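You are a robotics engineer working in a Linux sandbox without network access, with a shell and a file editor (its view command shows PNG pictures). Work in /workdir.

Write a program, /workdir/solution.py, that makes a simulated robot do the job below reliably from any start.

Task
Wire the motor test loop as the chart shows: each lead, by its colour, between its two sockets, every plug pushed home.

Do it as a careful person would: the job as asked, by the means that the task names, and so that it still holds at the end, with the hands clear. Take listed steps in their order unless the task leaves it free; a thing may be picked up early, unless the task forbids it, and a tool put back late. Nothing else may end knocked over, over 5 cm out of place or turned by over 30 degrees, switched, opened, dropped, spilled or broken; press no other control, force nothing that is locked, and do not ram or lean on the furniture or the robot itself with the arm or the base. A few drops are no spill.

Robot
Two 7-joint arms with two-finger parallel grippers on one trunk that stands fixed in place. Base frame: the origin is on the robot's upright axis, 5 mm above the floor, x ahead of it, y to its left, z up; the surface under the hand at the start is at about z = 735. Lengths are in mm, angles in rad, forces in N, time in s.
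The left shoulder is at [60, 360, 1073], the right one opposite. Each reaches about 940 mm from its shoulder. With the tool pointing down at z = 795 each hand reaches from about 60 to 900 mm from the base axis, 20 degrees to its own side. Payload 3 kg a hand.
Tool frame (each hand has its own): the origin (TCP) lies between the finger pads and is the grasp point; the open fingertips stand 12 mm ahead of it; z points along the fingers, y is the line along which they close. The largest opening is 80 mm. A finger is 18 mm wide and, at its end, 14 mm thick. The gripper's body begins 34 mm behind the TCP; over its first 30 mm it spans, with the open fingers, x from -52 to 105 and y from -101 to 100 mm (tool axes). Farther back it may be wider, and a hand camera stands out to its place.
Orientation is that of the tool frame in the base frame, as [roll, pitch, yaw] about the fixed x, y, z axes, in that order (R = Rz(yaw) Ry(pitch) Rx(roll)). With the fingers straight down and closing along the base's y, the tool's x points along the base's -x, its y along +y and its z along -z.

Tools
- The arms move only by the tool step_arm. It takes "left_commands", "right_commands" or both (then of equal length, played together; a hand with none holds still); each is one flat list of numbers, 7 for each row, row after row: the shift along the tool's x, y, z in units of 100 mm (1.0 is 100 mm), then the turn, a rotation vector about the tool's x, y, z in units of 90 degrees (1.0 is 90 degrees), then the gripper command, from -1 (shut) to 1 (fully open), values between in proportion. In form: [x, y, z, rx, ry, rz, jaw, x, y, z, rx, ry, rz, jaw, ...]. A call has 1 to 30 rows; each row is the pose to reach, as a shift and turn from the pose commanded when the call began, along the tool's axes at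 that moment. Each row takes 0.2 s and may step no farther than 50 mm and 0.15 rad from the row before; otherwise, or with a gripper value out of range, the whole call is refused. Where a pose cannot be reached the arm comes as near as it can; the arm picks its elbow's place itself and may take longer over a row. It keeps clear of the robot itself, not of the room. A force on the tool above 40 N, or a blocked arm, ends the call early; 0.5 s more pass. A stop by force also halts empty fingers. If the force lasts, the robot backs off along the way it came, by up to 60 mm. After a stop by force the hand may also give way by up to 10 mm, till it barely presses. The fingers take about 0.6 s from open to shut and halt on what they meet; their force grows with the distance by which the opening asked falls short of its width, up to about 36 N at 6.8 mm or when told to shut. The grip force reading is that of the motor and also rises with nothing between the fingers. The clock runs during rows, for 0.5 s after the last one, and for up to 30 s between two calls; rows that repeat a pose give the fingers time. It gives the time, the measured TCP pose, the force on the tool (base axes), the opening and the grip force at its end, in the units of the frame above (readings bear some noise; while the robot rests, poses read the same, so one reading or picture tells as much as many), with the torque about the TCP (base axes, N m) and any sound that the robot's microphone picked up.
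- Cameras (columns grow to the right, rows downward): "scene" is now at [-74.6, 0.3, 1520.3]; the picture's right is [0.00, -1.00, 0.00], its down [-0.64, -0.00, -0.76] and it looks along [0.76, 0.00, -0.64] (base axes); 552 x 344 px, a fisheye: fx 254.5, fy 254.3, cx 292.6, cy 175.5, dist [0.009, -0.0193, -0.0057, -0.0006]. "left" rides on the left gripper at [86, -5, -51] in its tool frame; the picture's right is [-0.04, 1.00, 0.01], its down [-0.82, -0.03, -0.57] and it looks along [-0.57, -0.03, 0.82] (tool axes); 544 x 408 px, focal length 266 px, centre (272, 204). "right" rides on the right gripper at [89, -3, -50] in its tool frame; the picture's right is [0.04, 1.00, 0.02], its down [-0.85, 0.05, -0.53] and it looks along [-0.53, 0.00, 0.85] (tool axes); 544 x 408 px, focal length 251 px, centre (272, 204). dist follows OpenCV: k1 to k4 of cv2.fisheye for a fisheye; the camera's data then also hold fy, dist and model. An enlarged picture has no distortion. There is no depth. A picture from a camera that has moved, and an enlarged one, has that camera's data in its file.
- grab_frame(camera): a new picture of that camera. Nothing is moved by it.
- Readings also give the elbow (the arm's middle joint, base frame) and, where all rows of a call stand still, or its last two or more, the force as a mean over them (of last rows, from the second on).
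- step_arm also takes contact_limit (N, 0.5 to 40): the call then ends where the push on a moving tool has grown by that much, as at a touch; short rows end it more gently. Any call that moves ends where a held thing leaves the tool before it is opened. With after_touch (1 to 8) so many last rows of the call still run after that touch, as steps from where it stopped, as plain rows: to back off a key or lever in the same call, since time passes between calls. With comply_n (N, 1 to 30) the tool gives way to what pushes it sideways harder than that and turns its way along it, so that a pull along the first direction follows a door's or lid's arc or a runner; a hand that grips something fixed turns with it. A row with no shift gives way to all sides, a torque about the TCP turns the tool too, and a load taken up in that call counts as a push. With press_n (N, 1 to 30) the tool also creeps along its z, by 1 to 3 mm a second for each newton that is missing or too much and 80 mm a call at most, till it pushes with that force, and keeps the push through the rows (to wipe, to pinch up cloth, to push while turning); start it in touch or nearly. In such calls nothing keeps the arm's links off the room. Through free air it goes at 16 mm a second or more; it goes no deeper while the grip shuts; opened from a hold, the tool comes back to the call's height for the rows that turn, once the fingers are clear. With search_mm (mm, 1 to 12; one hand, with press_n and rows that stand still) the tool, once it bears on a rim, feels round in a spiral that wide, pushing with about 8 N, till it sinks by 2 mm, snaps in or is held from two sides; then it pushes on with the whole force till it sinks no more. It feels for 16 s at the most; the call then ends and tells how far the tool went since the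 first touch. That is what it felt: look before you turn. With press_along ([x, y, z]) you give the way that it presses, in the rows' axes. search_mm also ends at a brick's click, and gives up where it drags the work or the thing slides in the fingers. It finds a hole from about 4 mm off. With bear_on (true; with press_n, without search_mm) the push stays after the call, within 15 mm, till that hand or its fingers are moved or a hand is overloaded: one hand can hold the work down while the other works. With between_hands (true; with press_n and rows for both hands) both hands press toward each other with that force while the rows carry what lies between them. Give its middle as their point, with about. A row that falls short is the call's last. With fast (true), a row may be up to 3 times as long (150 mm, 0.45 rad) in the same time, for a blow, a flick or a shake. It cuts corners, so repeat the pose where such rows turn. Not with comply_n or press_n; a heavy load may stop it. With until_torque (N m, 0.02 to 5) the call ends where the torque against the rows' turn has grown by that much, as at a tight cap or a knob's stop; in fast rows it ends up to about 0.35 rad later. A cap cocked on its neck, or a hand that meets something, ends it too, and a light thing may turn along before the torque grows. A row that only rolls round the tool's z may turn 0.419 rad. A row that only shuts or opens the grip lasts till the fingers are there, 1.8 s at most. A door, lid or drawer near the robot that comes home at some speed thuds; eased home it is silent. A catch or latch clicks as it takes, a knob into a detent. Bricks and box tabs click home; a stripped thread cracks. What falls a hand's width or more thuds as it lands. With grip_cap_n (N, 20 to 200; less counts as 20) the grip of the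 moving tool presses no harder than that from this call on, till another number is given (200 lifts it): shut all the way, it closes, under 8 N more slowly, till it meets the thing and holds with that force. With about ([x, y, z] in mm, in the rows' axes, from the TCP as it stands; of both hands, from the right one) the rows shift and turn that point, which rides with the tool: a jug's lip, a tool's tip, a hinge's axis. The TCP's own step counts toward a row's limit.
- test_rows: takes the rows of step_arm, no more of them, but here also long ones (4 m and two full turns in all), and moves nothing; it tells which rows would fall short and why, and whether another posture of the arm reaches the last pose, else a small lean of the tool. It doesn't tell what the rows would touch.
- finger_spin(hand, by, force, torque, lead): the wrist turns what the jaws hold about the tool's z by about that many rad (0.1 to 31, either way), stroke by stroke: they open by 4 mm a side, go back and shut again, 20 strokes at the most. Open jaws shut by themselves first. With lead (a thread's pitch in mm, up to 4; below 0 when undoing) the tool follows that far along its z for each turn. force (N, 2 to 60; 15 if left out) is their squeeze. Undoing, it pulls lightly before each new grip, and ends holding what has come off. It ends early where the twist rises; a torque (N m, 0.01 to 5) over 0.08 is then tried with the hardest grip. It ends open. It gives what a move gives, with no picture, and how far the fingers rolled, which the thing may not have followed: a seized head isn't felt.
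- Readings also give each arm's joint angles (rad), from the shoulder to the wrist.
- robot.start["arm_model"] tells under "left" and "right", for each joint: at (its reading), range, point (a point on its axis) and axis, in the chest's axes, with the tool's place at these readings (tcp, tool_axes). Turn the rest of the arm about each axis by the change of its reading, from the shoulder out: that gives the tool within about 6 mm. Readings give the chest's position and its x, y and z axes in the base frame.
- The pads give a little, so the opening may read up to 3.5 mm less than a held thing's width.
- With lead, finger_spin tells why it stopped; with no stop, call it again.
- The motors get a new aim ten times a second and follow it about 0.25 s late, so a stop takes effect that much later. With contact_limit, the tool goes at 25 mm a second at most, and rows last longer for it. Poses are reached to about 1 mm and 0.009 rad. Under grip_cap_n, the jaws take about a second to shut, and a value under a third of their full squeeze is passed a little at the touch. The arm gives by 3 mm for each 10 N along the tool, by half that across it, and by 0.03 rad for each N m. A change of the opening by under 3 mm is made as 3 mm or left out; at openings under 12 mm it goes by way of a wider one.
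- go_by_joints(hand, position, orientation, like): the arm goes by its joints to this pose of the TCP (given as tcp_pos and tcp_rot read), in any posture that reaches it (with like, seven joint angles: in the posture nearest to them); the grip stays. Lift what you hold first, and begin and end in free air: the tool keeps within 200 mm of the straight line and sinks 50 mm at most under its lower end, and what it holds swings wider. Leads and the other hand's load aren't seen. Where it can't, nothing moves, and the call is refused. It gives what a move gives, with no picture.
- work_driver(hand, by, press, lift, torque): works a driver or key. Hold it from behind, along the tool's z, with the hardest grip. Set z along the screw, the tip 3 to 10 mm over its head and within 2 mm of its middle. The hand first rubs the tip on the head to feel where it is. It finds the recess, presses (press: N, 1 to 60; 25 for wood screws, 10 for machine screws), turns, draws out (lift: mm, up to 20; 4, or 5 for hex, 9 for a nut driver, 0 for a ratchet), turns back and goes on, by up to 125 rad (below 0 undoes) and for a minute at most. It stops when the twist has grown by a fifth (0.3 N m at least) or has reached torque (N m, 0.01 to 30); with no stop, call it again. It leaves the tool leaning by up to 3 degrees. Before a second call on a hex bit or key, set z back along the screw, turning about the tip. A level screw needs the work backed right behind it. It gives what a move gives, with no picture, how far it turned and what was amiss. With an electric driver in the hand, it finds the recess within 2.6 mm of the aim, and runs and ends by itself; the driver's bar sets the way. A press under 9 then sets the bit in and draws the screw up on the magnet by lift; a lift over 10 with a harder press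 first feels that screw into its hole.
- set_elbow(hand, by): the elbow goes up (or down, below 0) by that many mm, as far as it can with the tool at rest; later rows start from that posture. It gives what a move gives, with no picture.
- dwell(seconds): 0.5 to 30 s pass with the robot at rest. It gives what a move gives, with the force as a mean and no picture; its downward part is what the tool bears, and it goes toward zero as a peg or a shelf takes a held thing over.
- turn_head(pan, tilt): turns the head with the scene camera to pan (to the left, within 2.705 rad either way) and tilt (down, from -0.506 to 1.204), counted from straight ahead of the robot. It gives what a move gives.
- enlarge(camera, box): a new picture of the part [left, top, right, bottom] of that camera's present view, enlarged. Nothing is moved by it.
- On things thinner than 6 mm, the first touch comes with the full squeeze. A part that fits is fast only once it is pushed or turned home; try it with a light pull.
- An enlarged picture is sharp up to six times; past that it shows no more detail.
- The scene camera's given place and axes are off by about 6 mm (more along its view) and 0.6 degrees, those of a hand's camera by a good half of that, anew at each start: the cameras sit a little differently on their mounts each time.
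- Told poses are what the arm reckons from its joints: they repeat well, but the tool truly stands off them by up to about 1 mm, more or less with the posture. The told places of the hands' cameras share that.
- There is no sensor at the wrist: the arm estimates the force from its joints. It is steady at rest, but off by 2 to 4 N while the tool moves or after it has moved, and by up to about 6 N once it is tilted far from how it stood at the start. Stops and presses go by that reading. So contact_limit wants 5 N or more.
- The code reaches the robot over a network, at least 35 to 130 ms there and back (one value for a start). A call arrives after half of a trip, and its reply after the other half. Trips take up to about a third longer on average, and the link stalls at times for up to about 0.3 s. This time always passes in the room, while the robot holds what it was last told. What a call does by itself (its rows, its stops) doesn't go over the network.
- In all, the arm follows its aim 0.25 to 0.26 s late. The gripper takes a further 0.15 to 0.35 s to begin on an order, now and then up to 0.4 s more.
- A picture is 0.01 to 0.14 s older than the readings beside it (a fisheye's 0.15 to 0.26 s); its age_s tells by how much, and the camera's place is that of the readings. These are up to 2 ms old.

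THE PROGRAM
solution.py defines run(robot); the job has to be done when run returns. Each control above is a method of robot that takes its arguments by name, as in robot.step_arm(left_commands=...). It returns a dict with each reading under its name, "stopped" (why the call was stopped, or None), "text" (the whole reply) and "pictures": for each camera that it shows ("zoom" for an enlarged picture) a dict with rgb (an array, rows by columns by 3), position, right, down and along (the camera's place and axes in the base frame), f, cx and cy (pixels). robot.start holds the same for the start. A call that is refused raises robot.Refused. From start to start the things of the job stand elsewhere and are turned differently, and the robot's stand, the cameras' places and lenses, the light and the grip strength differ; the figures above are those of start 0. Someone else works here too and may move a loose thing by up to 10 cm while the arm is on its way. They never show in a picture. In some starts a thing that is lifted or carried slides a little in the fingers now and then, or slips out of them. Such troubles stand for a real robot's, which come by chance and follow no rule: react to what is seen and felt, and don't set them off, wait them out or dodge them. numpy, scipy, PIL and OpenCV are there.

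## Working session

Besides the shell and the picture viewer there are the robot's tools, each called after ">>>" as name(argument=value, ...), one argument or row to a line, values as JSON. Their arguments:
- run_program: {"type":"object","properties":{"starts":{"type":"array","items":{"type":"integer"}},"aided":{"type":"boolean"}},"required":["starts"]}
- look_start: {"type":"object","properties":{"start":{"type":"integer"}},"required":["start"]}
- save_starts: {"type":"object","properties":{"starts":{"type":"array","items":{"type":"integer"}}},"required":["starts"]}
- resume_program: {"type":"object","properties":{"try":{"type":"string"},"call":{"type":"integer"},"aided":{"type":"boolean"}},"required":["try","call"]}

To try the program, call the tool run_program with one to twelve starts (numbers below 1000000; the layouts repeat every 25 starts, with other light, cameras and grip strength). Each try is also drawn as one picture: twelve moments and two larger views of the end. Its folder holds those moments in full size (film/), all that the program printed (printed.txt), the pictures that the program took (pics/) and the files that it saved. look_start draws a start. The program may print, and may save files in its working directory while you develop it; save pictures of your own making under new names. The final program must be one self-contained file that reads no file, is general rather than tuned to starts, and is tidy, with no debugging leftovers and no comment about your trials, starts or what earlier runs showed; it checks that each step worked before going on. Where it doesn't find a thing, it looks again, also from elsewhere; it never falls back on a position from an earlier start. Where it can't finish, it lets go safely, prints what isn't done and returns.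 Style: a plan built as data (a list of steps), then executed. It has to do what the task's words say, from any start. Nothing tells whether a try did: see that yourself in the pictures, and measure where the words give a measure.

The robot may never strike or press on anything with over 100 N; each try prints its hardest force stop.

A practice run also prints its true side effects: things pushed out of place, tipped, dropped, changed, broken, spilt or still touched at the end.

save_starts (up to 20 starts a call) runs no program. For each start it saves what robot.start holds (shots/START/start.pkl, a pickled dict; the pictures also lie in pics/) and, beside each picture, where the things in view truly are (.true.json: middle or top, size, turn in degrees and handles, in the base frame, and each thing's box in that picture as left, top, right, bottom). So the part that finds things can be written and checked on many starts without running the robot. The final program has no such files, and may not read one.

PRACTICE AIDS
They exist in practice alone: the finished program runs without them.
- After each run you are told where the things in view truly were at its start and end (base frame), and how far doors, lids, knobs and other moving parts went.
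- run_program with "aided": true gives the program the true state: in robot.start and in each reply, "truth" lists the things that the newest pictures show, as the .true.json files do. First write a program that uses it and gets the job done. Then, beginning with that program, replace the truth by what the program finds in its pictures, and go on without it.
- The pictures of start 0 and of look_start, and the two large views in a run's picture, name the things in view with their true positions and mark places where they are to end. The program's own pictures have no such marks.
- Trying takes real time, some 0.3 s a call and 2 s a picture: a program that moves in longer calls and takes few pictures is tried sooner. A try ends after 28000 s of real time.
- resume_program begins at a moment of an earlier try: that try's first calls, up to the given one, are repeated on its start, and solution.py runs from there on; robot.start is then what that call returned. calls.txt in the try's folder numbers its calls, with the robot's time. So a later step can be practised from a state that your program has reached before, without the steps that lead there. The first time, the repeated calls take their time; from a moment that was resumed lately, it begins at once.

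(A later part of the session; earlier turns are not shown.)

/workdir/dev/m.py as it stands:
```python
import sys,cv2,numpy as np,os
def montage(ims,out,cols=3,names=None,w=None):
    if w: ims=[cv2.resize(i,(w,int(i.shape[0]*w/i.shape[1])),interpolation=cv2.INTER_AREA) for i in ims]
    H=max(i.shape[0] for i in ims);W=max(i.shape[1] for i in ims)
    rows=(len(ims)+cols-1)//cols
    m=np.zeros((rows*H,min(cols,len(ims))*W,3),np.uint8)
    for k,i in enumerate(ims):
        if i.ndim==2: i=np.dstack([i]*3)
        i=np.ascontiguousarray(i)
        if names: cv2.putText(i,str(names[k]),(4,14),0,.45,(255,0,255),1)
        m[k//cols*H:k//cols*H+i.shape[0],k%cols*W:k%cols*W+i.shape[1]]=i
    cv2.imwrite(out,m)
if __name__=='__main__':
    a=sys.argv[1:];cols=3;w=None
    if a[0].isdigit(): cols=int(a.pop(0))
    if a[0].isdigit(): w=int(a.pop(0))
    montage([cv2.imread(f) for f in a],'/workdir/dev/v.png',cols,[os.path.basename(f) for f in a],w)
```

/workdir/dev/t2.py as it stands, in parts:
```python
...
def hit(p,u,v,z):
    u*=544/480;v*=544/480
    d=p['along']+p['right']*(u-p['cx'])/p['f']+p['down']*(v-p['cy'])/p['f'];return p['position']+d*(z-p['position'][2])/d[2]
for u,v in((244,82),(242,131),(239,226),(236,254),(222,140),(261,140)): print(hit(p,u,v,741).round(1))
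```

View /workdir/dev/v.png

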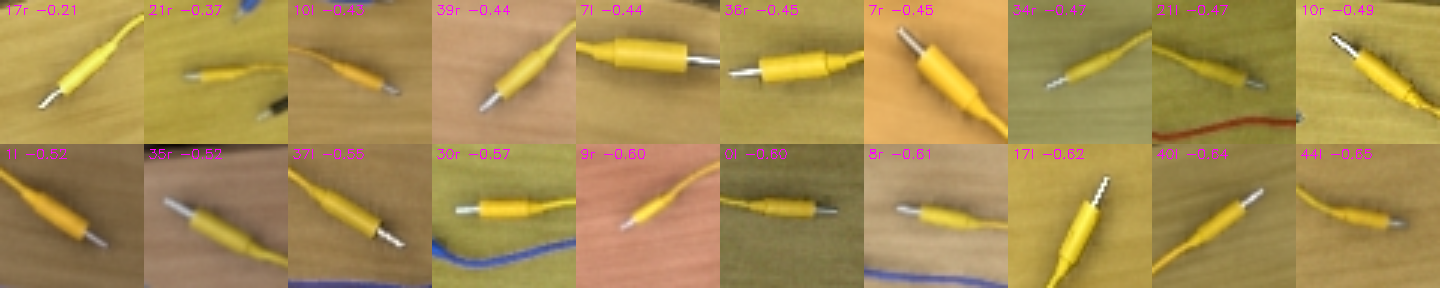

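```bash
cd /workdir && mkdir -p src && cat > src/a_head.py <<'E'
"""Wire the motor test loop: every lead goes between the two sockets that the chart gives its colour.

Lengths are in mm and angles in rad, in the robot's base frame unless said otherwise.
"""
import itertools
from dataclasses import dataclass, replace

import cv2
import numpy as np
from scipy import ndimage, optimize, sparse
from scipy.sparse import csgraph
from scipy.spatial.transform import Rotation

UP = np.array([0.0, 0.0, 1.0])
COLOURS = ("red", "yellow", "green", "blue", "black")
TABLE, OTHER, UNSEEN = 5, 6, 7  # labels of a map; those below are the indices of COLOURS

# A plug, measured along its axis from the barrel's front face.
PIN, BARREL, CONE = 14.0, 28.0, 8.0
PLUG_RADIUS, CORD_RADIUS = 5.5, 2.0

# The boxes, whose front faces carry a black and a red socket each.
BOXES = 5
SOCKET_RADIUS, SOCKET_HEIGHT = 10.6, 33.5
BOX_WIDTH, BOX_DEPTH, BOX_HEIGHT, BOX_FITTING_HEIGHT = 102.0, 66.0, 76.0, 116.0
ROUGH_TABLE_Z = 740.0  # only aims the first pictures


class Setback(Exception):
    """A step did not work."""


def along(heading):
    """Level unit vector(s) for heading(s) about the upright axis."""
    heading = np.asarray(heading, float)
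    return np.stack([np.cos(heading), np.sin(heading), np.zeros_like(heading)], -1)


def across(heading):
    """Level unit vector(s) to the left of the heading(s)."""
    return along(np.asarray(heading) + np.pi / 2)


def heading_of(vector):
    return np.arctan2(vector[..., 1], vector[..., 0])


def wrap(angle):
    return (angle + np.pi) % (2 * np.pi) - np.pi


def length(vectors):
    return np.linalg.norm(vectors, axis=-1)


def grid(*axes):
    """All combinations of the given values, one to a row."""
    return np.stack(np.meshgrid(*axes, indexing="ij"), -1).reshape(-1, len(axes)).astype(float)


def blur(image, sigma):
    return cv2.GaussianBlur(np.asarray(image, np.float32), (0, 0), sigma)


def disc(radius):
    reach = np.arange(-int(radius), int(radius) + 1)
    return (np.hypot(*np.meshgrid(reach, reach)) <= radius).astype(np.uint8)


def grow(mask, radius):
    return cv2.dilate(mask.astype(np.uint8), disc(radius)) > 0


def shrink(mask, radius):
    return cv2.erode(mask.astype(np.uint8), disc(radius)) > 0


def pick_pixels(image, pixels):
    """Values of a one-channel image at (column, row) positions."""
    return ndimage.map_coordinates(image, [pixels[..., 1], pixels[..., 0]], order=1, mode="nearest")


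E
cat > src/b_view.py <<'E'
# ---------------------------------------------------------------- pictures

class View:
    """A pinhole picture; shift and turn, in the camera's axes, correct its told place."""

    def __init__(self, picture, shift=(0, 0, 0), turn=(0, 0, 0)):
        axes = np.column_stack([picture[name] for name in ("right", "down", "along")])
        self.picture = picture
        self.rgb = np.asarray(picture["rgb"], np.float32)
        self.logs = np.log(self.rgb + 12)
        self.origin = np.asarray(picture["position"], float) + axes @ np.asarray(shift, float)
        self.axes = axes @ Rotation.from_rotvec(turn).as_matrix()
        self.focal = picture["f"]
        self.centre = np.array([picture["cx"], picture["cy"]]) - 0.5
        self.size = np.array(self.rgb.shape[1::-1])

    def project(self, points):
        local = (np.asarray(points) - self.origin) @ self.axes
        return self.centre + self.focal * local[..., :2] / np.maximum(local[..., 2:], 1.0)

    def shows(self, points, margin=1):
        pixels = self.project(points)
        return ((pixels >= margin) & (pixels <= self.size - 1 - margin)).all(-1)

    def pixels_per_mm(self, point):
        return self.focal / ((point - self.origin) @ self.axes[:, 2])

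    def rays(self, pixels):
        flat = (np.asarray(pixels) - self.centre) / self.focal
        rays = flat @ self.axes[:, :2].T + self.axes[:, 2]
        return rays / length(rays)[..., None]

    def on_plane(self, pixels, point, normal=UP):
        rays = self.rays(pixels)
        return self.origin + rays * ((point - self.origin) @ normal / (rays @ normal))[..., None]

    def resample(self, points):
        """The picture's colours at a two-dimensional array of points."""
        pixels = np.clip(self.project(points), -9, 9999).astype(np.float32)
        return cv2.remap(self.rgb, pixels, None, cv2.INTER_LINEAR, borderMode=cv2.BORDER_REPLICATE)


def meet(origins, points):
    """The point nearest to the sight lines from origins through points, and the widest miss."""
    rays = np.subtract(points, origins)
    rays /= length(rays)[:, None]
    squash = np.eye(3) - rays[:, :, None] * rays[:, None, :]
    point = np.linalg.solve(squash.sum(0), np.einsum("nij,nj->i", squash, origins))
    return point, length(np.einsum("nij,nj->ni", squash, point - np.asarray(origins))).max()


def spot_contrast(image, radius):
    """How much round spots stand out from what lies to their left, to their right and above."""
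    smooth = blur(image, 0.4 * radius)
    gap = int(round(1.7 * radius))
    around = [np.roll(smooth, shift, axis) for shift, axis in ((gap, 1), (-gap, 1), (gap, 0))]
    return smooth - np.max(around, axis=0)


def find_terminals(view, near, radius, pitches):
    """Pixels of a level row of five pairs of a black and a red spot, from the left; else None.

    The row lies about as high and as far off as the point near; pitches bounds a pair's spacing.
    """
    size = radius * view.pixels_per_mm(near)
    red = spot_contrast(view.logs[..., 0] - view.logs[..., 1], size)
    dark = spot_contrast(-view.logs.max(-1), size)
    spots = []
    for contrast in (dark, red):
        rows, columns = np.nonzero((contrast == ndimage.maximum_filter(contrast, int(3 * size)))
                                   & (contrast > 0.08))
        best = np.argsort(-contrast[rows, columns])[:150]
        pixels = np.column_stack([columns, rows])[best].astype(float)
        if len(pixels) < BOXES:
            return None
        spots.append((pixels, view.on_plane(pixels, near), contrast[rows, columns][best]))
    best_score, best_row = 0.0, None
    for first, last in itertools.permutations(spots[1][1][:60], 2):
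        step = (last - first) / (BOXES - 1)
        pitch = length(step)
        if not pitches[0] < pitch < pitches[1] or step[1] > -0.75 * pitch:
            continue
        row, score = np.zeros((2 * BOXES, 2)), 0.0
        for side, (pixels, points, strength) in enumerate(spots):
            wanted = first + np.outer(np.arange(BOXES) - 0.42 * (1 - side), step)
            misses = length(view.project(wanted)[:, None] - pixels)
            nearest = misses.argmin(1)
            row[side::2] = pixels[nearest]
            score += np.where(misses.min(1) < 0.9 * size, np.minimum(strength[nearest], 0.6), -9).sum()
        if score > best_score:
            best_score, best_row = score, row
    return best_row


def read_wiring(view, terminals):
    """For each colour, the two terminals of the chart from which its line hangs; else None."""
    ideal = np.array([[1.1, -0.1], [0.15, -1.2], [-0.7, -0.55], [-0.45, 0.6], [0.0, 0.0]])
    spacing = length(terminals[1::2] - terminals[::2]).mean()
    ink = blur(view.logs.min(-1), 0.6)
    slants = grid(np.linspace(-0.5, 0.5, 41), [1.0])
    found = []
    for terminal in terminals:
        tracks = terminal + slants[:, None] * spacing * np.linspace(0.45, 1.2, 12)[:, None]
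        track = tracks[pick_pixels(ink, tracks[:, 5:]).mean(1).argmin()]
        found.append([np.median(pick_pixels(view.logs[..., c], track)) for c in range(3)])
    found = np.array(found)
    cost = length((found[:, [0, 2]] - found[:, [1]])[:, None] - ideal)
    colour_of = optimize.linear_sum_assignment(np.repeat(cost, 2, axis=1))[1] // 2
    if (colour_of != cost.argmin(1)).sum() > 1:
        return None
    return {colour: np.flatnonzero(colour_of == i).tolist() for i, colour in enumerate(COLOURS)}


def find_socket(view, guess, heading, reach, plugged=False):
    """Where the light rim of a socket is seen in the upright plane through guess; else None.

    reach is how far to search, to the sides and up and down.
    """
    cell = 0.25
    side, up = (np.arange(-r - 14, r + 14 + cell / 2, cell) for r in reach)
    points = guess + side[None, :, None] * across(heading) + up[:, None, None] * UP
    light = blur(np.log(view.resample(points)[..., 1] + 12), 1.0)
    angles = np.linspace(-0.1, np.pi + 0.1, 24) if plugged else np.arange(36) * np.pi / 18
    edge = int(14 / cell)
    inner = (len(side) - 2 * edge, len(up) - 2 * edge)
    middle = np.array([len(side) - 1, len(up) - 1]) / 2

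    def ring(radius):
        return np.array([cv2.getRectSubPix(light, inner, tuple(middle + radius / cell * way[:2]))
                         for way in along(angles)])

    radii = SOCKET_RADIUS + np.arange(-1.5, 1.6, 0.25)
    rings = [ring(radius) for radius in radii]
    scores = np.array([np.tanh((outside - inside) / 0.7).mean(0)
                       for inside, outside in zip(rings, rings[3:])])
    _, row, column = np.unravel_index(scores.argmax(), scores.shape)
    centre = points[row + edge, column + edge]
    rim = centre + SOCKET_RADIUS * np.array([UP, across(heading), -across(heading)])
    return centre if scores.max() > 0.3 and view.shows(rim).all() else None


def finger_shift(view, position, rotation, opening):
    """The shift of a hand's camera, in its own axes, that puts the pads where they are seen."""
    dark, light = [], []
    for side in (-1, 1):
        for z in np.linspace(-3.5, 8.5, 12):
            dark.append([8.8, side * (opening / 2 + 8.45), z])
            light.append([8.8, side * (opening / 2 + 10.45), z])
        for y in side * (opening / 2 + np.linspace(1, 7, 6)):
            dark += [[8.8, y, 8.7], [-8.8, y, -4.0]]
            light += [[8.8, y, 11.2], [-8.8, y, -6.8]]
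    edges = position + np.add(dark, light) / 2 @ rotation.T
    outward = np.subtract(light, dark) / 2 @ rotation.T
    brightness = view.logs.mean(-1)
    shift = np.zeros(3)
    for step, count in ((1.0, 12), (0.4, 4), (0.1, 6)):
        smooth = blur(brightness, max(0.8, 0.4 * step * view.pixels_per_mm(position)))
        shifts = shift + grid(*[np.arange(-count, count + 1) * step] * 3)
        moved = edges - (shifts @ view.axes.T)[:, None]
        gap = outward * max(step, 0.25)
        rise = pick_pixels(smooth, view.project(moved + gap)) - pick_pixels(smooth, view.project(moved - gap))
        scores = np.tanh(rise).mean(1)
        shift = shifts[scores.argmax()]
    return shift if scores.max() > 0.3 else None


E
cat > dev/t5.py <<'E'
import sys,pickle,time;sys.path.insert(0,'dev')
from m import montage
exec(open('src/a_head.py').read()+open('src/b_view.py').read())
np.set_printoptions(precision=1,suppress=True,linewidth=200)
for s in (4,7,9,12,15,17):
    L=pickle.load(open(f'runs/009_start{s}/log.pkl','rb'))
    t0=time.time()
    v=View(L['wide']);near=np.array([800,40,775.]);r=find_terminals(v,near,10,(95,135))
    P=v.on_plane(r,near);print(s,P[[0,9]].ravel(),length(P[8]-P[0])/4,np.degrees(heading_of(P[0]-P[9]))-90)
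    v=View(L['chart']);near=np.array([1060,40,905.]);r=find_terminals(v,near,7,(45,85))
    if r is not None: P=v.on_plane(r,near);print('  ',P[[0,9]].ravel(),length(P[8]-P[0])/4,read_wiring(v,r),time.time()-t0)
    for h in('left','right'):
        print('  ',h,[finger_shift(View(L[k+h]),*L[k+h]['poses'][h],40) for k in('fin_','fin2_')])
E
python3 dev/t5.py
```

```text
4 [1241.8  496.3  775.  1391.6   81.   775. ] 100.04389490123471 19.83666088594346
   [1026.7  417.7  905.  1139.6   64.5  905. ] 83.84791134469413 {'red': [1, 3], 'yellow': [2, 7], 'green': [6, 9], 'blue': [5, 8], 'black': [0, 4]} 0.11246109008789062
   left [array([-5.1,  1.5,  2.9]), array([-5.1,  1.8,  3.3])]
   right [array([-3.5, -2.8,  5.2]), array([-3.4, -3. ,  4.7])]
7 [ 820.4  144.   775.   714.6 -416.1  775. ] 130.16278458705023 -10.695905398073904
   [1085.3  -30.8  905.  1006.9 -385.8  905. ] 82.49300252021426 {'red': [1, 3], 'yellow': [2, 7], 'green': [6, 9], 'blue': [5, 8], 'black': [0, 4]} 0.10303235054016113
   left [array([-2.5,  3.3,  5.3]), array([-2.6,  2.9,  5.8])]
   right [array([ 0.8, -0.7, -1.2]), array([ 0.3, -0.5, -1.8])]
9 [1111.7  515.6  775.  1219.8   99.5  775. ] 96.91360553153156 14.574648708805611
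   [916.3 428.5 905.  999.9  83.1 905. ] 79.88009247174027 {'red': [1, 3], 'yellow': [2, 7], 'green': [6, 9], 'blue': [5, 8], 'black': [0, 4]} 0.08995580673217773
   left [array([ 0.7,  2.1, -0.5]), array([ 0.8,  2. , -0.9])]
   right [array([-0.1,  2.5,  2.8]), array([-0.1,  2.6,  2.2])]
12 [ 813.   240.4  775.   769.4 -324.8  775. ] 129.8512876900804 -4.4088397085210715
   [1095.3   64.3  905.  1041.2 -297.6  905. ] 82.78598052571975 {'red': [1, 3], 'yellow': [2, 7], 'green': [6, 9], 'blue': [5, 8], 'black': [0, 4]} 0.08806180953979492
   left [array([ 2.3,  1.9, -6.2]), array([ 2.7,  2.3, -6.6])]
   right [array([1.9, 0.6, 5.8]), array([2.1, 1.1, 5.3])]
15 [716.6 501.2 775.  843.7 -61.4 775. ] 131.6677782642645 12.733095097697344
   left [array([-4.3,  2.8,  1.4]), array([-4.8,  2.6,  1. ])]
   right [array([-2.7,  3.1, -3.5]), array([-2.7,  2.9, -3.5])]
17 [1222.5  369.9  775.  1278.5  -66.   775. ] 99.69985772573006 7.31915922694246
   [1006.7  307.7  905.  1048.8  -55.6  905. ] 82.59315955809902 {'red': [1, 3], 'yellow': [2, 7], 'green': [6, 9], 'blue': [5, 8], 'black': [0, 4]} 0.09824490547180176
   left [array([-0.9,  1.1, -5.4]), array([-0.4,  1.7, -5.7])]
   right [array([-2.5, -0.9, -4.6]), array([-2.7, -0.9, -4.8])]
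```

```bash
cd /workdir && cat > src/c_map.py <<'E'
# ---------------------------------------------------------------- the table and what lies on it

class Bench:
    """The row of boxes. Its own axes run into the sockets, to the left and up from the table."""

    def __init__(self, sockets):
        self.sockets = np.array(sockets)
        self.heading = heading_of(self.sockets[:2].mean(0) - self.sockets[-2:].mean(0)) - np.pi / 2
        self.axes = np.array([along(self.heading), across(self.heading), UP])
        self.origin = self.sockets.mean(0) - SOCKET_HEIGHT * UP
        self.outline = None  # corners of the table top, once it has been seen

    @property
    def table_z(self):
        return self.origin[2]

    def local(self, points):
        return (np.asarray(points) - self.origin) @ self.axes.T

    def world(self, points):
        return self.origin + np.asarray(points, float) @ self.axes

    def at_height(self, points, height):
        return np.asarray(points) * [1, 1, 0] + (self.table_z + height) * UP

    def blocks(self):
        """Low and high corners, in the bench's axes, of the boxes and the fittings on them."""
        blocks = []
        for foot in self.local(self.sockets.reshape(BOXES, 2, 3).mean(1)) * [1, 1, 0]:
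            blocks.append((foot + [0, -BOX_WIDTH / 2, 0], foot + [BOX_DEPTH, BOX_WIDTH / 2, BOX_HEIGHT]))
            blocks.append((foot + [10, -42, BOX_HEIGHT], foot + [BOX_DEPTH - 10, 42, BOX_FITTING_HEIGHT]))
        return blocks

    def hulls(self):
        return [self.world(grid(*zip(low, high))) for low, high in self.blocks()]


@dataclass
class Plug:
    colour: str
    front: np.ndarray  # middle of the barrel's front face
    heading: float  # the way that the pin points
    score: float = 0.0

    def behind(self, distance):
        return self.front - distance * along(self.heading)


def label_pixels(rgb, usable, cell):
    """Labels for a picture from above, and the mask of what is lit like the bare table top."""
    logs = np.log(blur(rgb, 0.7) + 12)
    table = np.median(logs[usable], axis=0)
    tint = logs - logs[..., 1:2]
    off_tint = np.abs(tint - (table - table[1])).max(-1)
    off_light = np.abs(logs[..., 1] - table[1])
    plain = shrink(usable & (off_tint < 0.17) & (off_light < 0.6), 1.5)[..., None]
    sigma = 9 / cell
    ground = (blur(logs * plain, sigma) + 0.01 * table) / (blur(plain, sigma)[..., None] + 0.01)
    red, green, blue = np.moveaxis(logs - ground, -1, 0)
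    warm, cool = tint[..., 0], tint[..., 2]
    tests = {
        "red": (warm > 0.6) & (red - green > 0.3),
        "green": (warm < -0.22) & (red - green < -0.3) & (cool < -0.15),
        "blue": (cool > 0.15) & (cool - warm > 0.3),
        "black": (red + green) / 2 < -0.62,
        "yellow": (0.7 * (red + green) - blue > 0.3) & (green - blue > 0.08) & (red - green < 0.2),
    }
    odd = (np.abs(red - green) > 0.14) | (np.abs(blue - green) > 0.18) | (green > 0.3)
    labels = np.select([~usable, *tests.values(), odd], [UNSEEN, *map(COLOURS.index, tests), OTHER], TABLE)
    return labels.astype(np.uint8), plain[..., 0] & (off_light < 0.3)


class Chart:
    pass


class TableMap:
    """What some views show on the table, as a grid of labels along the base's x and y."""

    def __init__(self, bench, views, corners, cell, height, hulls=()):
        self.bench, self.cell, self.eye = bench, cell, views[0].origin
        self.low = bench.at_height(np.min(corners, axis=0), height)
        shape = tuple((np.ptp(corners, axis=0)[:2] / cell).astype(int) + 1)
        points = self.points(np.indices(shape).transpose(1, 2, 0))
        self.labels = np.full(shape, UNSEEN, np.uint8)
        self.bare = np.zeros(shape, bool)
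        self.on_table = self.inside([bench.outline]) if bench.outline is not None else np.ones(shape, bool)
        shadows = [self.seen_at(hull) for hull in bench.hulls() + list(hulls) if hull[:, 2].min() < self.eye[2] - 20]
        free = self.on_table & ~grow(self.inside(shadows), 1.5 / cell)
        for view in views:
            usable = free & view.shows(points)
            if usable.sum() * cell ** 2 < 1500:
                continue
            window = ndimage.find_objects(usable.astype(np.uint8))[0]
            labels, bare = label_pixels(view.resample(points[window]), usable[window], cell)
            self.labels[window] = np.where(self.labels[window] == UNSEEN, labels, self.labels[window])
            self.bare[window] |= bare
        self.bulky = self.find_bulky()
        self.labels[self.bulky] = OTHER

    def points(self, indices):
        indices = np.asarray(indices, float)
        return self.low + np.concatenate([indices * self.cell, np.zeros_like(indices[..., :1])], -1)

    def indices(self, points):
        return (np.asarray(points) - self.low)[..., :2] / self.cell

    def at(self, image, points):
        return pick_pixels(image, self.indices(points)[..., ::-1])

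    def seen_at(self, points, z=None):
        """Where the sight lines through points meet the level z, by default that of the map."""
        drop = np.maximum(self.eye[2] - points[..., 2:], 15.0)
        return self.eye + (points - self.eye) * (self.eye[2] - (self.low[2] if z is None else z)) / drop

    def inside(self, hulls):
        mask = np.zeros(self.labels.shape, np.uint8)
        for hull in hulls:
            cv2.fillConvexPoly(mask, cv2.convexHull(np.round(self.indices(hull)[:, ::-1]).astype(np.int32)), 1)
        return mask > 0

    def table_outline(self):
        top = grow(shrink(self.bare, 3 / self.cell), 10 / self.cell)
        parts, _ = ndimage.label(shrink(top, 9 / self.cell))
        cells = np.argwhere(parts == np.bincount(parts.ravel())[1:].argmax() + 1)
        return self.points(cv2.convexHull(cells.astype(np.int32))[:, 0])

    def find_bulky(self):
        """Things other than leads: patches that are too broad for a plug and have no cord."""
        things = grow(shrink((self.labels != TABLE) & (self.labels != UNSEEN), 0.9 / self.cell), 2.5 / self.cell)
        cords = np.zeros_like(things)
        for index in range(len(COLOURS)):
            mask = self.labels == index
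            parts, count = ndimage.label(grow(mask, 1.5 / self.cell))
            spans = [max(s.stop - s.start for s in box) * self.cell for box in ndimage.find_objects(parts)]
            cords |= np.r_[False, np.greater(spans, 62)][parts]
        cores = shrink(ndimage.binary_fill_holes(things & ~cords), 10.5 / self.cell)
        return grow(cores, 12 / self.cell) & ~cords

    def plugs(self, colour):
        """Loose plugs of a colour, the clearest first: broad stretches in which a cord ends."""
        own = self.labels == COLOURS.index(colour)
        unsure = ((self.labels < TABLE) & ~own) | (self.labels == UNSEEN)
        present = blur(own + 0.5 * unsure, 0.8 / self.cell)
        absent = 1 - blur(own, 0.8 / self.cell)
        seeds = np.argwhere(blur(own, 3 / self.cell) > 0.72)
        seeds = self.points(seeds[(seeds % max(1, round(2 / self.cell)) == 0).all(1)])
        poses = np.array([[x, y, h] for x, y, _ in seeds for h in np.arange(32) * np.pi / 16]).reshape(-1, 3)
        scores = self.plug_scores(poses, present, absent)
        found = []
        while len(poses) and scores.max() > 0.45 and len(found) < 6:
            pose = poses[scores.argmax()]
            keep = length(poses[:, :2] - pose[:2]) > 10
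            poses, scores = poses[keep], scores[keep]
            for step in (1.0, 0.3):
                tries = pose + grid(*[np.arange(-3, 4) * step] * 3) * [1, 1, 0.05]
                fits = self.plug_scores(tries, present, absent)
                pose = tries[fits >= fits.max() - 0.004].mean(0)
            middle = self.seen_at(np.r_[pose[:2], self.low[2]], self.bench.table_z + PLUG_RADIUS)
            plug = Plug(colour, middle + BARREL / 2 * along(pose[2]), wrap(pose[2]), fits.max())
            if plug.score > 0.55 and all(length(middle - p.behind(BARREL / 2)) > 9 for p in found):
                found.append(plug)
        return sorted(found, key=lambda plug: -plug.score)

    def plug_scores(self, poses, present, absent):
        """How well plugs fit whose barrels have these middles and headings (x, y, heading)."""
        middles = np.column_stack([poses[:, :2], np.full(len(poses), self.low[2])])
        ahead, aside = along(poses[:, 2]), across(poses[:, 2])
        slant = (middles - self.eye) / (self.eye[2] - self.low[2])
        wide = PLUG_RADIUS * np.hypot(1, (slant * aside).sum(1))
        long = BARREL / 2 + 0.7 * PLUG_RADIUS * np.abs((slant * ahead).sum(1))

        def probe(image, spots):
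            """Spots are given in half lengths and half widths of the barrel as it is seen."""
            return self.at(image, middles[:, None] + (ahead * long[:, None])[:, None] * spots[:, :1]
                           + (aside * wide[:, None])[:, None] * spots[:, 1:])

        stations = np.linspace(-0.75, 0.75, 6)
        parts = [
            probe(present, grid(stations, [-0.75, 0.75])).mean(1),
            probe(present, grid([0.9], [-0.5, 0, 0.5])).mean(1),
            probe(present, grid([-1.1, -1.3, -1.5], [0])).mean(1),
            probe(present, grid([-2.5], np.linspace(-1.6, 1.6, 13))).max(1) / 0.8,
            probe(absent, grid(stations, [-1.3, 1.3])).mean(1),
            probe(absent, grid([1.12, 1.25], [-0.7, 0.7])).mean(1),
            probe(absent, grid([2.3], np.linspace(-1, 1, 7))).min(1) * 0.35 + 0.65,
        ]
        return np.prod(np.clip(parts, 0.02, 1), axis=0) ** 0.5

    def cord(self, colour, start):
        """Points along a cord, its headings there, and their distances along it from start."""
        own = self.labels == COLOURS.index(colour)
        ridge = blur(own, 1.5 / self.cell)
        cells = np.argwhere(own & (ridge > 0.45) & (ridge > 0.93 * ndimage.maximum_filter(ridge, int(3 / self.cell))))
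        cells = cells[np.unique(cells // max(1, round(4 / self.cell)), axis=0, return_index=True)[1]]
        dx, dy = np.gradient(ridge)
        twice = [blur(part, 3 / self.cell)[tuple(cells.T)] for part in (2 * dx * dy, dx * dx - dy * dy)]
        points = self.seen_at(self.points(cells), self.bench.table_z + CORD_RADIUS)
        nodes = np.vstack([start, points])[:, :2]
        gaps = length(nodes[:, None] - nodes)
        links = np.where(gaps < 45, gaps + 0.5 * np.maximum(gaps - 12, 0) + 0.01, 0)
        links[0] = np.where(gaps[0] < gaps[0, 1:].min(initial=150) + 10, gaps[0] + 0.01, 0)
        distances = csgraph.dijkstra(sparse.csr_matrix(links), indices=0)[1:]
        linked = np.isfinite(distances)
        return points[linked], (np.arctan2(*twice) / 2 + np.pi / 2)[linked], distances[linked]


E
sed -i '/^class Chart:/,+3d' src/c_map.py
cat > dev/dv.py <<'E'
import sys,pickle,time,glob;sys.path.insert(0,'/workdir/dev')
from m import montage
for f in sorted(glob.glob('/workdir/src/*.py')): exec(compile(open(f).read(),f,'exec'))
np.set_printoptions(precision=1,suppress=True,linewidth=200)
PAL=np.array([(0,0,255),(0,230,255),(0,200,0),(255,80,0),(0,0,0),(170,170,170),(255,255,255),(90,60,90)],np.uint8)
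def draw(m,plugs=(),k=1):
    im=PAL[m.labels].copy(); im[m.bulky]=(200,200,120)
    im=cv2.resize(im,None,fx=k,fy=k,interpolation=cv2.INTER_NEAREST)
    for p in plugs:
        a,b=[tuple(int(v*k) for v in m.indices(m.seen_at(q))[::-1]) for q in(p.behind(28),p.behind(-14))]
        cv2.arrowedLine(im,a,b,(255,0,255),1,tipLength=.2)
    return np.ascontiguousarray(im[::-1,::-1])
E
cat > dev/t6.py <<'E'
exec(open('/workdir/dev/dv.py').read())
ims=[];im2=[]
for s in (4,7,9,12,15,17):
    L=pickle.load(open(f'runs/009_start{s}/log.pkl','rb'))
    T=L['full']['truth'];tz=np.mean([o['centre'][2] for o in T if 'plug' in o['name']])-5.5
    v=View(L['wide']);near=np.array([800,40,tz+33.5]);r=find_terminals(v,near,10,(112,150))
    b=Bench(v.on_plane(r,near))
    t0=time.time()
    C=b.world(grid([-400,70],[-450,560],[0]));V=[View(L[k]) for k in('t1','t0','t2')]
    b.outline=b.world(grid([-260,60],[-300,400],[3.5]))
    m=TableMap(b,V,C,1.0,3.5)
    b.outline=None
    m=TableMap(b,V,C,1.0,3.5);b.outline=m.table_outline()
    t0=time.time()
    m=TableMap(b,V,C,1.0,3.5);t1=time.time();P=[p for c in COLOURS for p in m.plugs(c)]
    print(s,round(t1-t0,2),round(time.time()-t1,2),[(p.colour[:3],round(float(p.score),2)) for p in P])
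    ims.append(draw(m,P))
    for k in L:
        if k.startswith('p_'):
            _,h,c=k.split('_');sh=finger_shift(View(L['fin2_'+h]),*L['fin2_'+h]['poses'][h],40)
            v=View(L[k],sh);mid=v.on_plane(v.size/2,b.origin)
            m=TableMap(b,[v],mid+grid([-90,90],[-90,90],[0]),0.5,5.5);P=m.plugs(c)
            o=''
            for p in P:
                e=min((p.behind(11)-o['centre'] for o in T if o['name']==c+' plug'),key=length)
                o+=' %.2f %.1f %.1f'%(p.score,e@along(p.heading),e@across(p.heading))
            print('   ',k,o,end='');im2.append(draw(m,P))
    print()
montage(ims,'dev/v.png',2,None,900);montage(im2,'dev/v2.png',9,None,210)
E
python3 dev/t6.py
```

```text
Traceback (most recent call last):
  File "/workdir/dev/t6.py", line 7, in <module>
    b=Bench(v.on_plane(r,near))
            ~~~~~~~~~~^^^^^^^^
  File "/workdir/src/b_view.py", line 34, in on_plane
    rays = self.rays(pixels)
  File "/workdir/src/b_view.py", line 29, in rays
    flat = (np.asarray(pixels) - self.centre) / self.focal
            ~~~~~~~~~~~~~~~~~~~^~~~~~~~~~~~~
TypeError: unsupported operand type(s) for -: 'NoneType' and 'float'
```

View /workdir/dev/v.png

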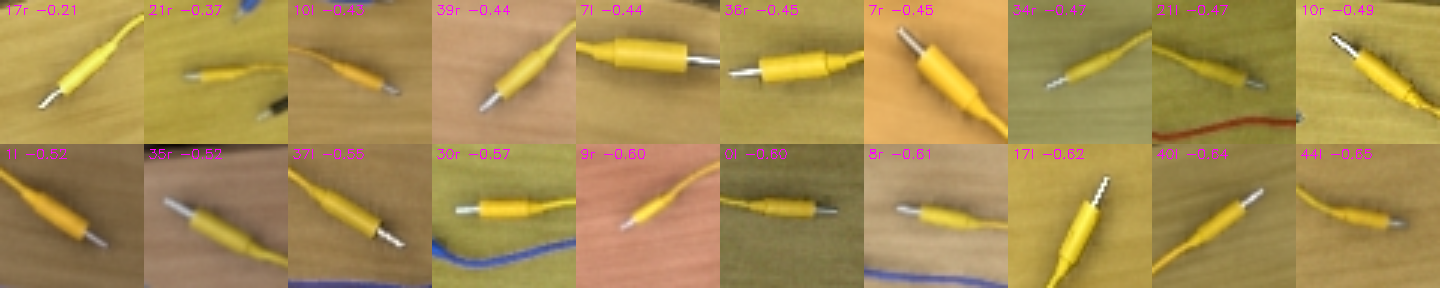

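```bash
cd /workdir && python3 - <<'E'
s=open('src/b_view.py').read()
s=s.replace("def find_terminals(view, near, radius, pitches):","def find_terminals(view, near, radius, pitches, gap):")
s=s.replace("""    The row lies about as high and as far off as the point near; pitches bounds a pair's spacing.
""","""    The row lies about as high and as far off as the point near. pitches bounds the step from
    pair to pair, and gap is the share of that step between the two spots of a pair.
""")
s=s.replace("0.42 * (1 - side)","gap * (1 - side)")
s=s.replace("""            wanted = first + np.outer(np.arange(BOXES) - gap * (1 - side), step)
            misses = length(view.project(wanted)[:, None] - pixels)
            nearest = misses.argmin(1)
            row[side::2] = pixels[nearest]
            score += np.where(misses.min(1) < 0.9 * size, np.minimum(strength[nearest], 0.6), -9).sum()
        if score > best_score:
""","""            wanted = view.project(first + np.outer(np.arange(BOXES) - gap * (1 - side), step))
            misses = length(wanted[:, None] - pixels)
            nearest, hit = misses.argmin(1), misses.min(1) < 0.8 * size
            row[side::2] = np.where(hit[:, None], pixels[nearest], wanted)
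            score += np.minimum(strength[nearest], 0.6)[hit].sum()
            hits += hit.sum()
        if hits >= 2 * BOXES - 1 and score > best_score:
""").replace("row, score = np.zeros((2 * BOXES, 2)), 0.0","row, score, hits = np.zeros((2 * BOXES, 2)), 0.0, 0")
open('src/b_view.py','w').write(s)
E
sed -i 's/(112,150))/(112,150),0.365)/' dev/t6.py; python3 dev/t6.py
```

```text
4 0.24 0.16 [('red', 0.95), ('red', 0.94), ('yel', 0.94), ('yel', 0.94), ('yel', 0.59), ('gre', 0.88), ('gre', 0.82), ('blu', 0.92), ('blu', 0.87), ('bla', 0.87), ('bla', 0.74)]
    p_left_yellow  0.91 -2.4 -0.4    p_left_black  0.67 54.8 -27.2    p_left_red  0.86 -2.0 0.6    p_right_yellow  0.90 -1.9 0.1    p_right_green  0.83 -1.8 0.3    p_right_blue  0.83 -2.0 0.2
7 0.25 0.18 [('red', 0.94), ('red', 0.93), ('yel', 0.9), ('yel', 0.85), ('gre', 0.96), ('gre', 0.72), ('gre', 0.57), ('blu', 0.93), ('blu', 0.91), ('bla', 0.92), ('bla', 0.83)]
    p_left_yellow  0.91 -1.5 0.1    p_left_black  0.55 -69.3 52.8    p_left_red  0.93 -0.4 -0.1    p_right_yellow  0.92 -1.6 0.4    p_right_green  0.92 -1.6 -0.7    p_right_blue  0.91 -2.2 0.6
9 0.22 0.16 [('red', 0.92), ('red', 0.75), ('yel', 0.94), ('yel', 0.93), ('gre', 0.89), ('gre', 0.88), ('blu', 0.88), ('bla', 0.9), ('bla', 0.87)]
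    p_left_yellow  0.91 -2.2 -0.1    p_left_black     p_left_red  0.86 -2.3 0.6    p_right_yellow  0.92 -1.4 -0.1    p_right_green 
12 0.2 0.16 [('red', 0.94), ('red', 0.93), ('yel', 0.91), ('yel', 0.91), ('gre', 0.97), ('gre', 0.96), ('blu', 0.96), ('blu', 0.96), ('bla', 0.81), ('bla', 0.77)]
    p_left_yellow  0.93 -1.4 -0.2    p_left_black     p_left_red  0.91 -1.7 -0.7    p_right_yellow  0.92 -2.1 0.1    p_right_green  0.92 -2.0 -0.4    p_right_blue  0.91 -1.9 -0.3
15 0.24 0.2 [('red', 0.96), ('red', 0.91), ('yel', 0.95), ('yel', 0.93), ('gre', 0.95), ('gre', 0.92), ('blu', 0.96), ('blu', 0.86), ('bla', 0.94), ('bla', 0.91)]
    p_left_yellow  0.93 -2.3 0.4    p_left_black  0.83 -1.6 0.6    p_left_red  0.91 -2.1 0.4    p_right_yellow  0.93 -1.4 -0.3    p_right_green  0.90 -1.1 -0.6
17 0.24 0.14 [('red', 0.91), ('red', 0.81), ('yel', 0.86), ('gre', 0.93), ('gre', 0.76), ('blu', 0.9), ('blu', 0.87), ('bla', 0.81), ('bla', 0.81)]
    p_left_yellow  0.87 -3.1 -0.0    p_left_black  0.65 -79.4 37.4 0.65 -86.7 38.6    p_left_red  0.90 -2.3 0.8    p_right_yellow  0.88 -1.8 0.1    p_right_green  0.80 -1.3 -0.7
```

View /workdir/dev/v.png

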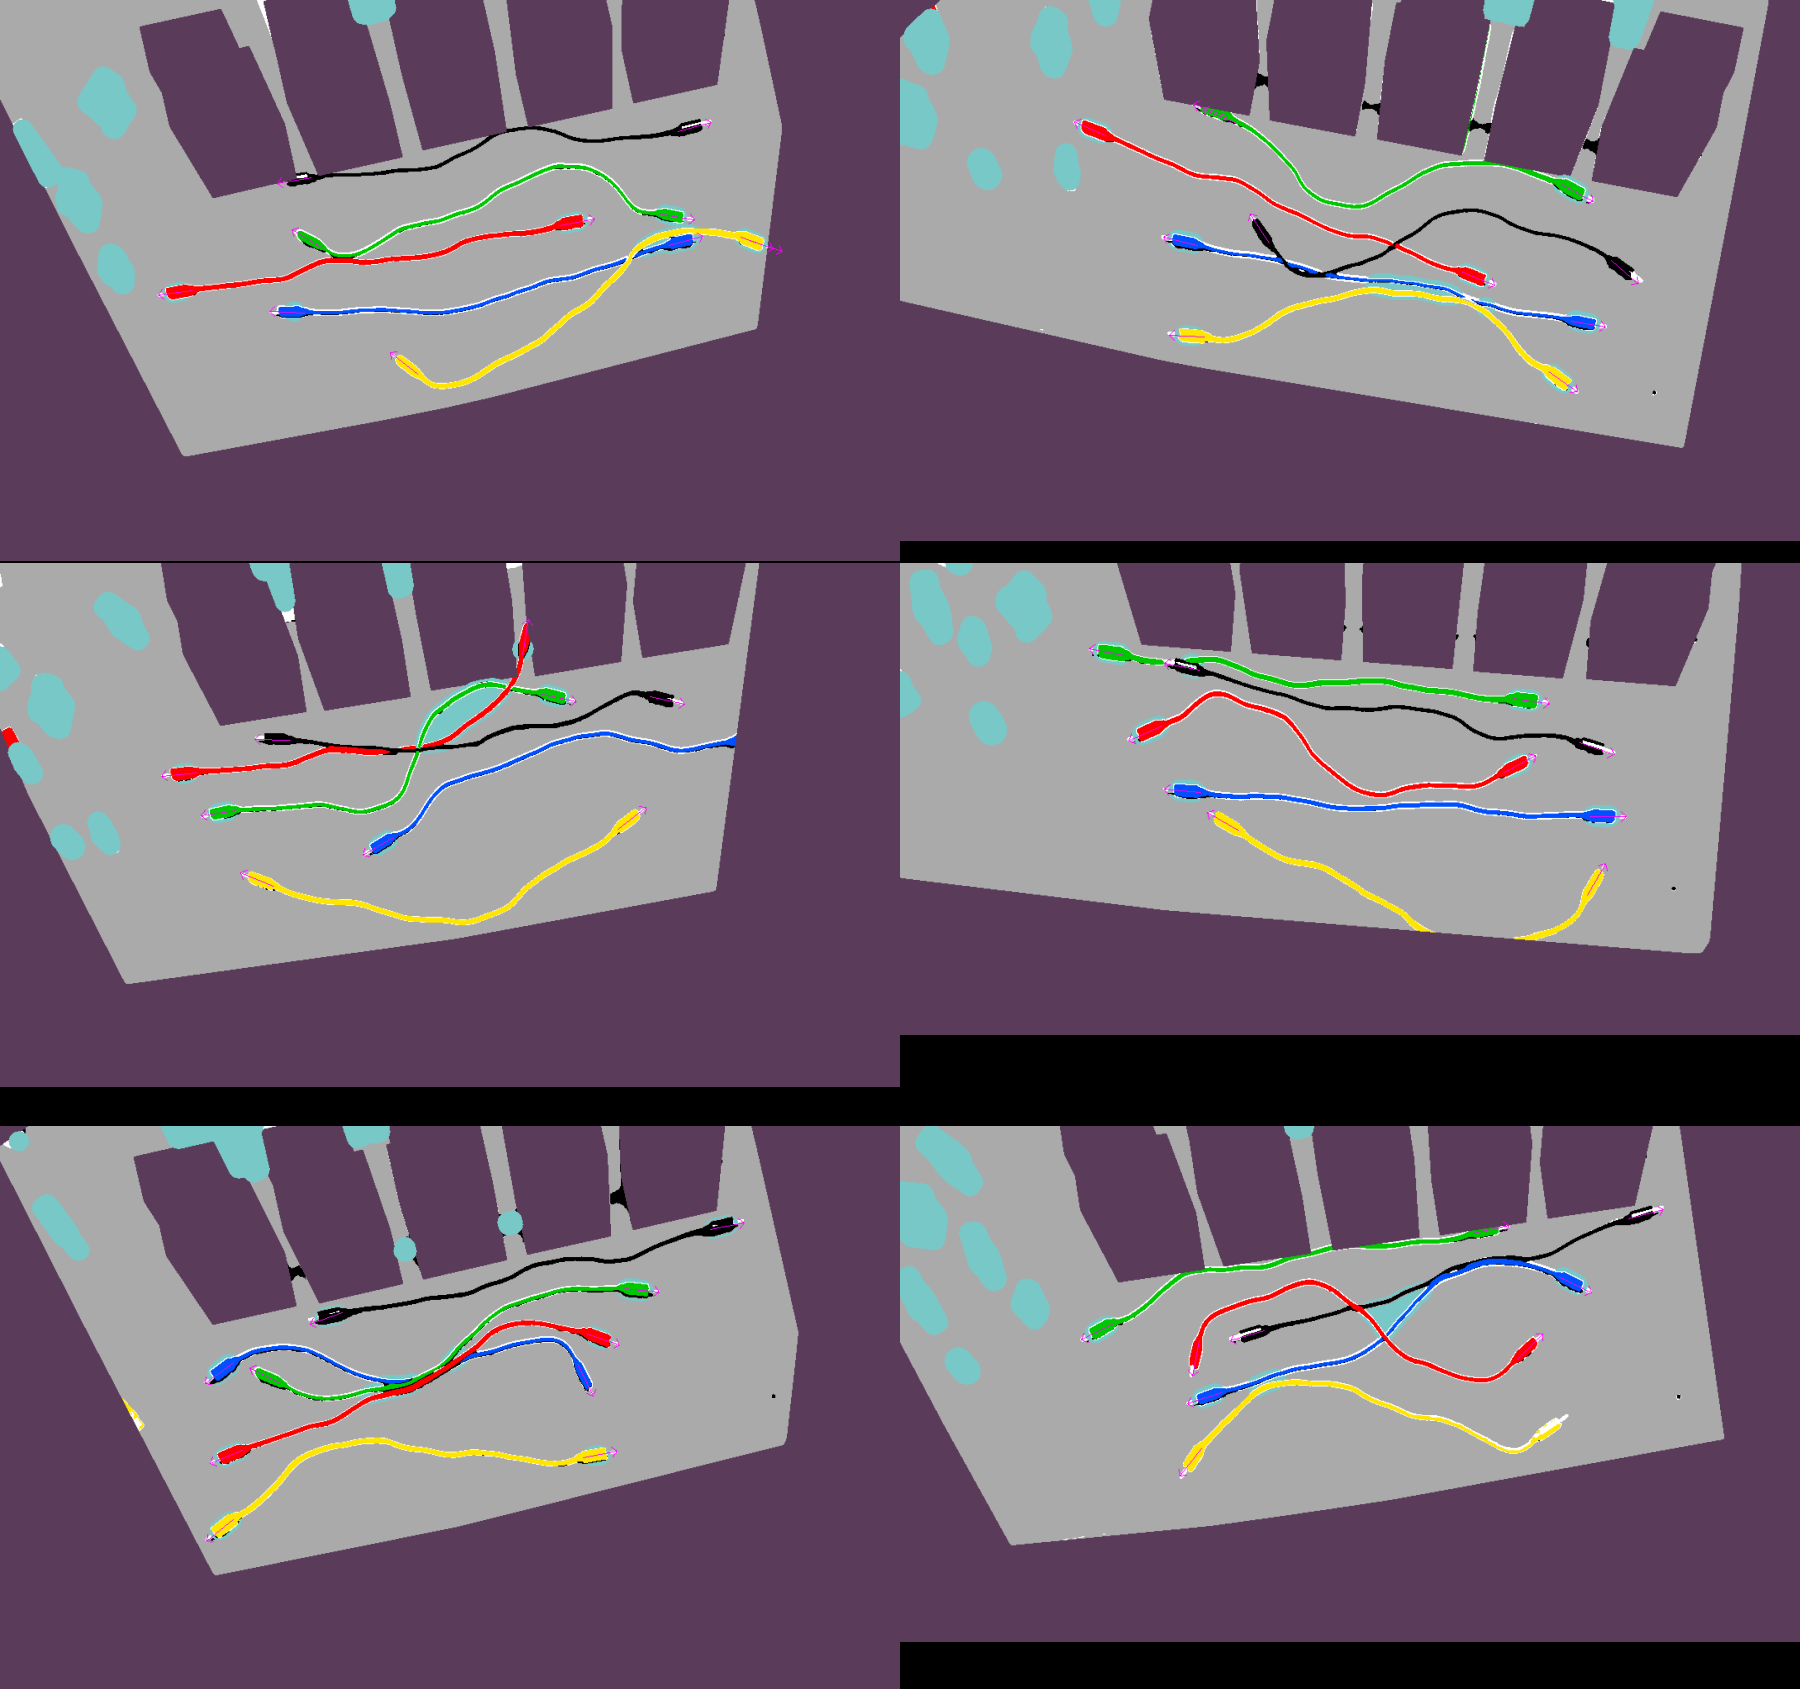

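```bash
cd /workdir && python3 - <<'E'
s=open('src/c_map.py').read()
a=s.index('def label_pixels');b=s.index('class TableMap')
s=s[:a]+'''def label_pixels(rgb, usable, surely_table, cell):
    """Labels for a picture from above, and the mask of what looks like the bare table top."""
    smooth = blur(rgb, 0.7)
    logs = np.log(smooth + 12)
    table = np.median(logs[surely_table if surely_table.sum() * cell ** 2 > 3000 else usable], axis=0)
    tint = logs - logs[..., 1:2]
    off_tint = np.abs(tint - (table - table[1])).max(-1)
    off_light = np.abs(logs[..., 1] - table[1])
    plain = shrink(usable & (off_tint < 0.17) & (off_light < 0.6), 1.5)
    for _ in range(2):
        weight = blur(plain, 9 / cell)[..., None] + 0.01
        ground = (blur(logs * plain[..., None], 9 / cell) + 0.01 * table) / weight
        red, green, blue = np.moveaxis(logs - ground, -1, 0)
        plain &= np.abs(green) < 0.15
    warm, cool = tint[..., 0], tint[..., 2]
    light = (red + green) / 2
    glaring = (smooth[..., 0] > 225) & (light > 0.2) & (green - blue > -0.1)
    greyish = np.abs(warm - cool) < 0.55 * (ground[..., 0] - ground[..., 2])
    tests = {
        "red": (warm > 0.6) & (red - green > 0.3),
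        "green": (warm < -0.22) & (red - green < -0.3) & (cool < -0.15),
        "blue": (cool > 0.15) & (cool - warm > 0.3),
        "yellow": (((1.4 * light - blue > 0.3) & (green - blue > 0.08)) | glaring) & (red - green < 0.2),
    }
    apart = ~grow(np.any(list(tests.values()), axis=0), 2.5 / cell)
    dark = (light < -0.9) | ((light < -0.55) & (greyish | (red - blue < -0.15)))
    sheen = (greyish & grow(dark & apart, 3 / cell)) | shrink(grow(dark & apart, 2 / cell), 2 / cell)
    tests["black"] = ((dark | sheen) & apart) | (light < -1.1)
    odd = (np.abs(red - green) > 0.14) | (np.abs(blue - green) > 0.18) | (green > 0.3) | dark
    labels = np.select([~usable, *tests.values(), odd], [UNSEEN, *map(COLOURS.index, tests), OTHER], TABLE)
    return labels.astype(np.uint8), plain & (off_light < 0.33)


'''+s[b:]
s=s.replace("usable[window], cell)","usable[window], (usable & before)[window], cell)")
s=s.replace("        for view in views:\n","        before = self.inside([bench.world(grid([-250, 0], [-300, 400], [0]))])\n        for view in views:\n")
s=s.replace("""        things = grow(shrink((self.labels != TABLE) & (self.labels != UNSEEN), 0.9 / self.cell), 2.5 / self.cell)
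        cords = np.zeros_like(things)
""","""        cords = np.zeros(self.labels.shape, bool)
""").replace("""        cores = shrink(ndimage.binary_fill_holes(things & ~cords), 10.5 / self.cell)
        return grow(cores, 12 / self.cell) & ~cords
""","""        things = (self.labels != TABLE) & (self.labels != UNSEEN) & ~grow(cords, 2 / self.cell)
        cores = shrink(grow(things, 3 / self.cell), 11.5 / self.cell)
        return grow(cores, 12 / self.cell) & ~cords
""")
open('src/c_map.py','w').write(s)
E
sed -i "s/b.outline=m.table_outline()/b.outline=m.table_outline();print(b.local(b.outline).min(0),b.local(b.outline).max(0))/" dev/t6.py; python3 dev/t6.py
```

```text
[-310.8 -378.8    3.5] [285.  538.4   3.5]
4 0.28 0.16 [('red', 0.94), ('red', 0.94), ('yel', 0.94), ('yel', 0.94), ('gre', 0.84), ('gre', 0.79), ('blu', 0.89), ('blu', 0.83), ('bla', 0.83), ('bla', 0.67)]
    p_left_yellow  0.91 -2.4 -0.4    p_left_black  0.82 -1.1 -0.5    p_left_red  0.86 -2.0 0.6    p_right_yellow  0.90 -1.9 0.1    p_right_green  0.83 -1.8 0.3    p_right_blue  0.83 -2.0 0.3
[-301.3 -378.4    3.5] [247.9 631.2   3.5]
7 0.29 0.17 [('red', 0.94), ('red', 0.93), ('yel', 0.93), ('yel', 0.92), ('gre', 0.95), ('gre', 0.71), ('gre', 0.55), ('blu', 0.91), ('blu', 0.88), ('bla', 0.93), ('bla', 0.8)]
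    p_left_yellow  0.91 -1.6 0.1    p_left_black  0.94 -0.1 0.1 0.60 -61.4 60.5    p_left_red  0.92 -0.4 -0.0    p_right_yellow  0.92 -1.5 0.3    p_right_green  0.92 -1.6 -0.7    p_right_blue  0.89 -2.1 0.5
[-291.8 -371.2    3.5] [227.8 565.    3.5]
9 0.27 0.17 [('red', 0.92), ('red', 0.73), ('yel', 0.94), ('yel', 0.93), ('gre', 0.86), ('gre', 0.86), ('blu', 0.85), ('blu', 0.85), ('bla', 0.9), ('bla', 0.8)]
    p_left_yellow  0.91 -2.2 -0.2    p_left_black  0.86 -1.2 -0.6    p_left_red  0.86 -2.3 0.6    p_right_yellow  0.92 -1.4 -0.1    p_right_green 
[-299.6 -376.3    3.5] [142.9 595.9   3.5]
12 0.23 0.16 [('red', 0.94), ('red', 0.93), ('yel', 0.92), ('yel', 0.91), ('gre', 0.97), ('gre', 0.96), ('blu', 0.95), ('blu', 0.95), ('bla', 0.88), ('bla', 0.76)]
    p_left_yellow  0.93 -1.4 -0.2    p_left_black  0.83 -1.0 -0.0    p_left_red  0.90 -1.8 -0.7    p_right_yellow  0.92 -2.1 0.1    p_right_green  0.92 -2.0 -0.4    p_right_blue  0.91 -1.9 -0.3
[-299.6 -376.7    3.5] [280.6 520.5   3.5]
15 0.29 0.19 [('red', 0.96), ('red', 0.9), ('yel', 0.95), ('yel', 0.93), ('gre', 0.93), ('gre', 0.9), ('blu', 0.95), ('blu', 0.82), ('bla', 0.97), ('bla', 0.96)]
    p_left_yellow  0.93 -2.3 0.4    p_left_black  0.92 -1.4 1.1    p_left_red  0.91 -2.1 0.4    p_right_yellow  0.93 -1.4 -0.4    p_right_green  0.90 -1.1 -0.6
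[-296.6 -376.9    3.5] [216.5 576.5   3.5]
17 0.28 0.16 [('red', 0.9), ('red', 0.81), ('yel', 0.86), ('yel', 0.86), ('gre', 0.92), ('gre', 0.75), ('blu', 0.87), ('blu', 0.82), ('bla', 0.91), ('bla', 0.88)]
    p_left_yellow  0.87 -3.1 -0.0    p_left_black  0.90 -2.9 -0.4    p_left_red  0.90 -2.3 0.8    p_right_yellow  0.88 -1.6 0.1    p_right_green  0.80 -1.3 -0.7
```

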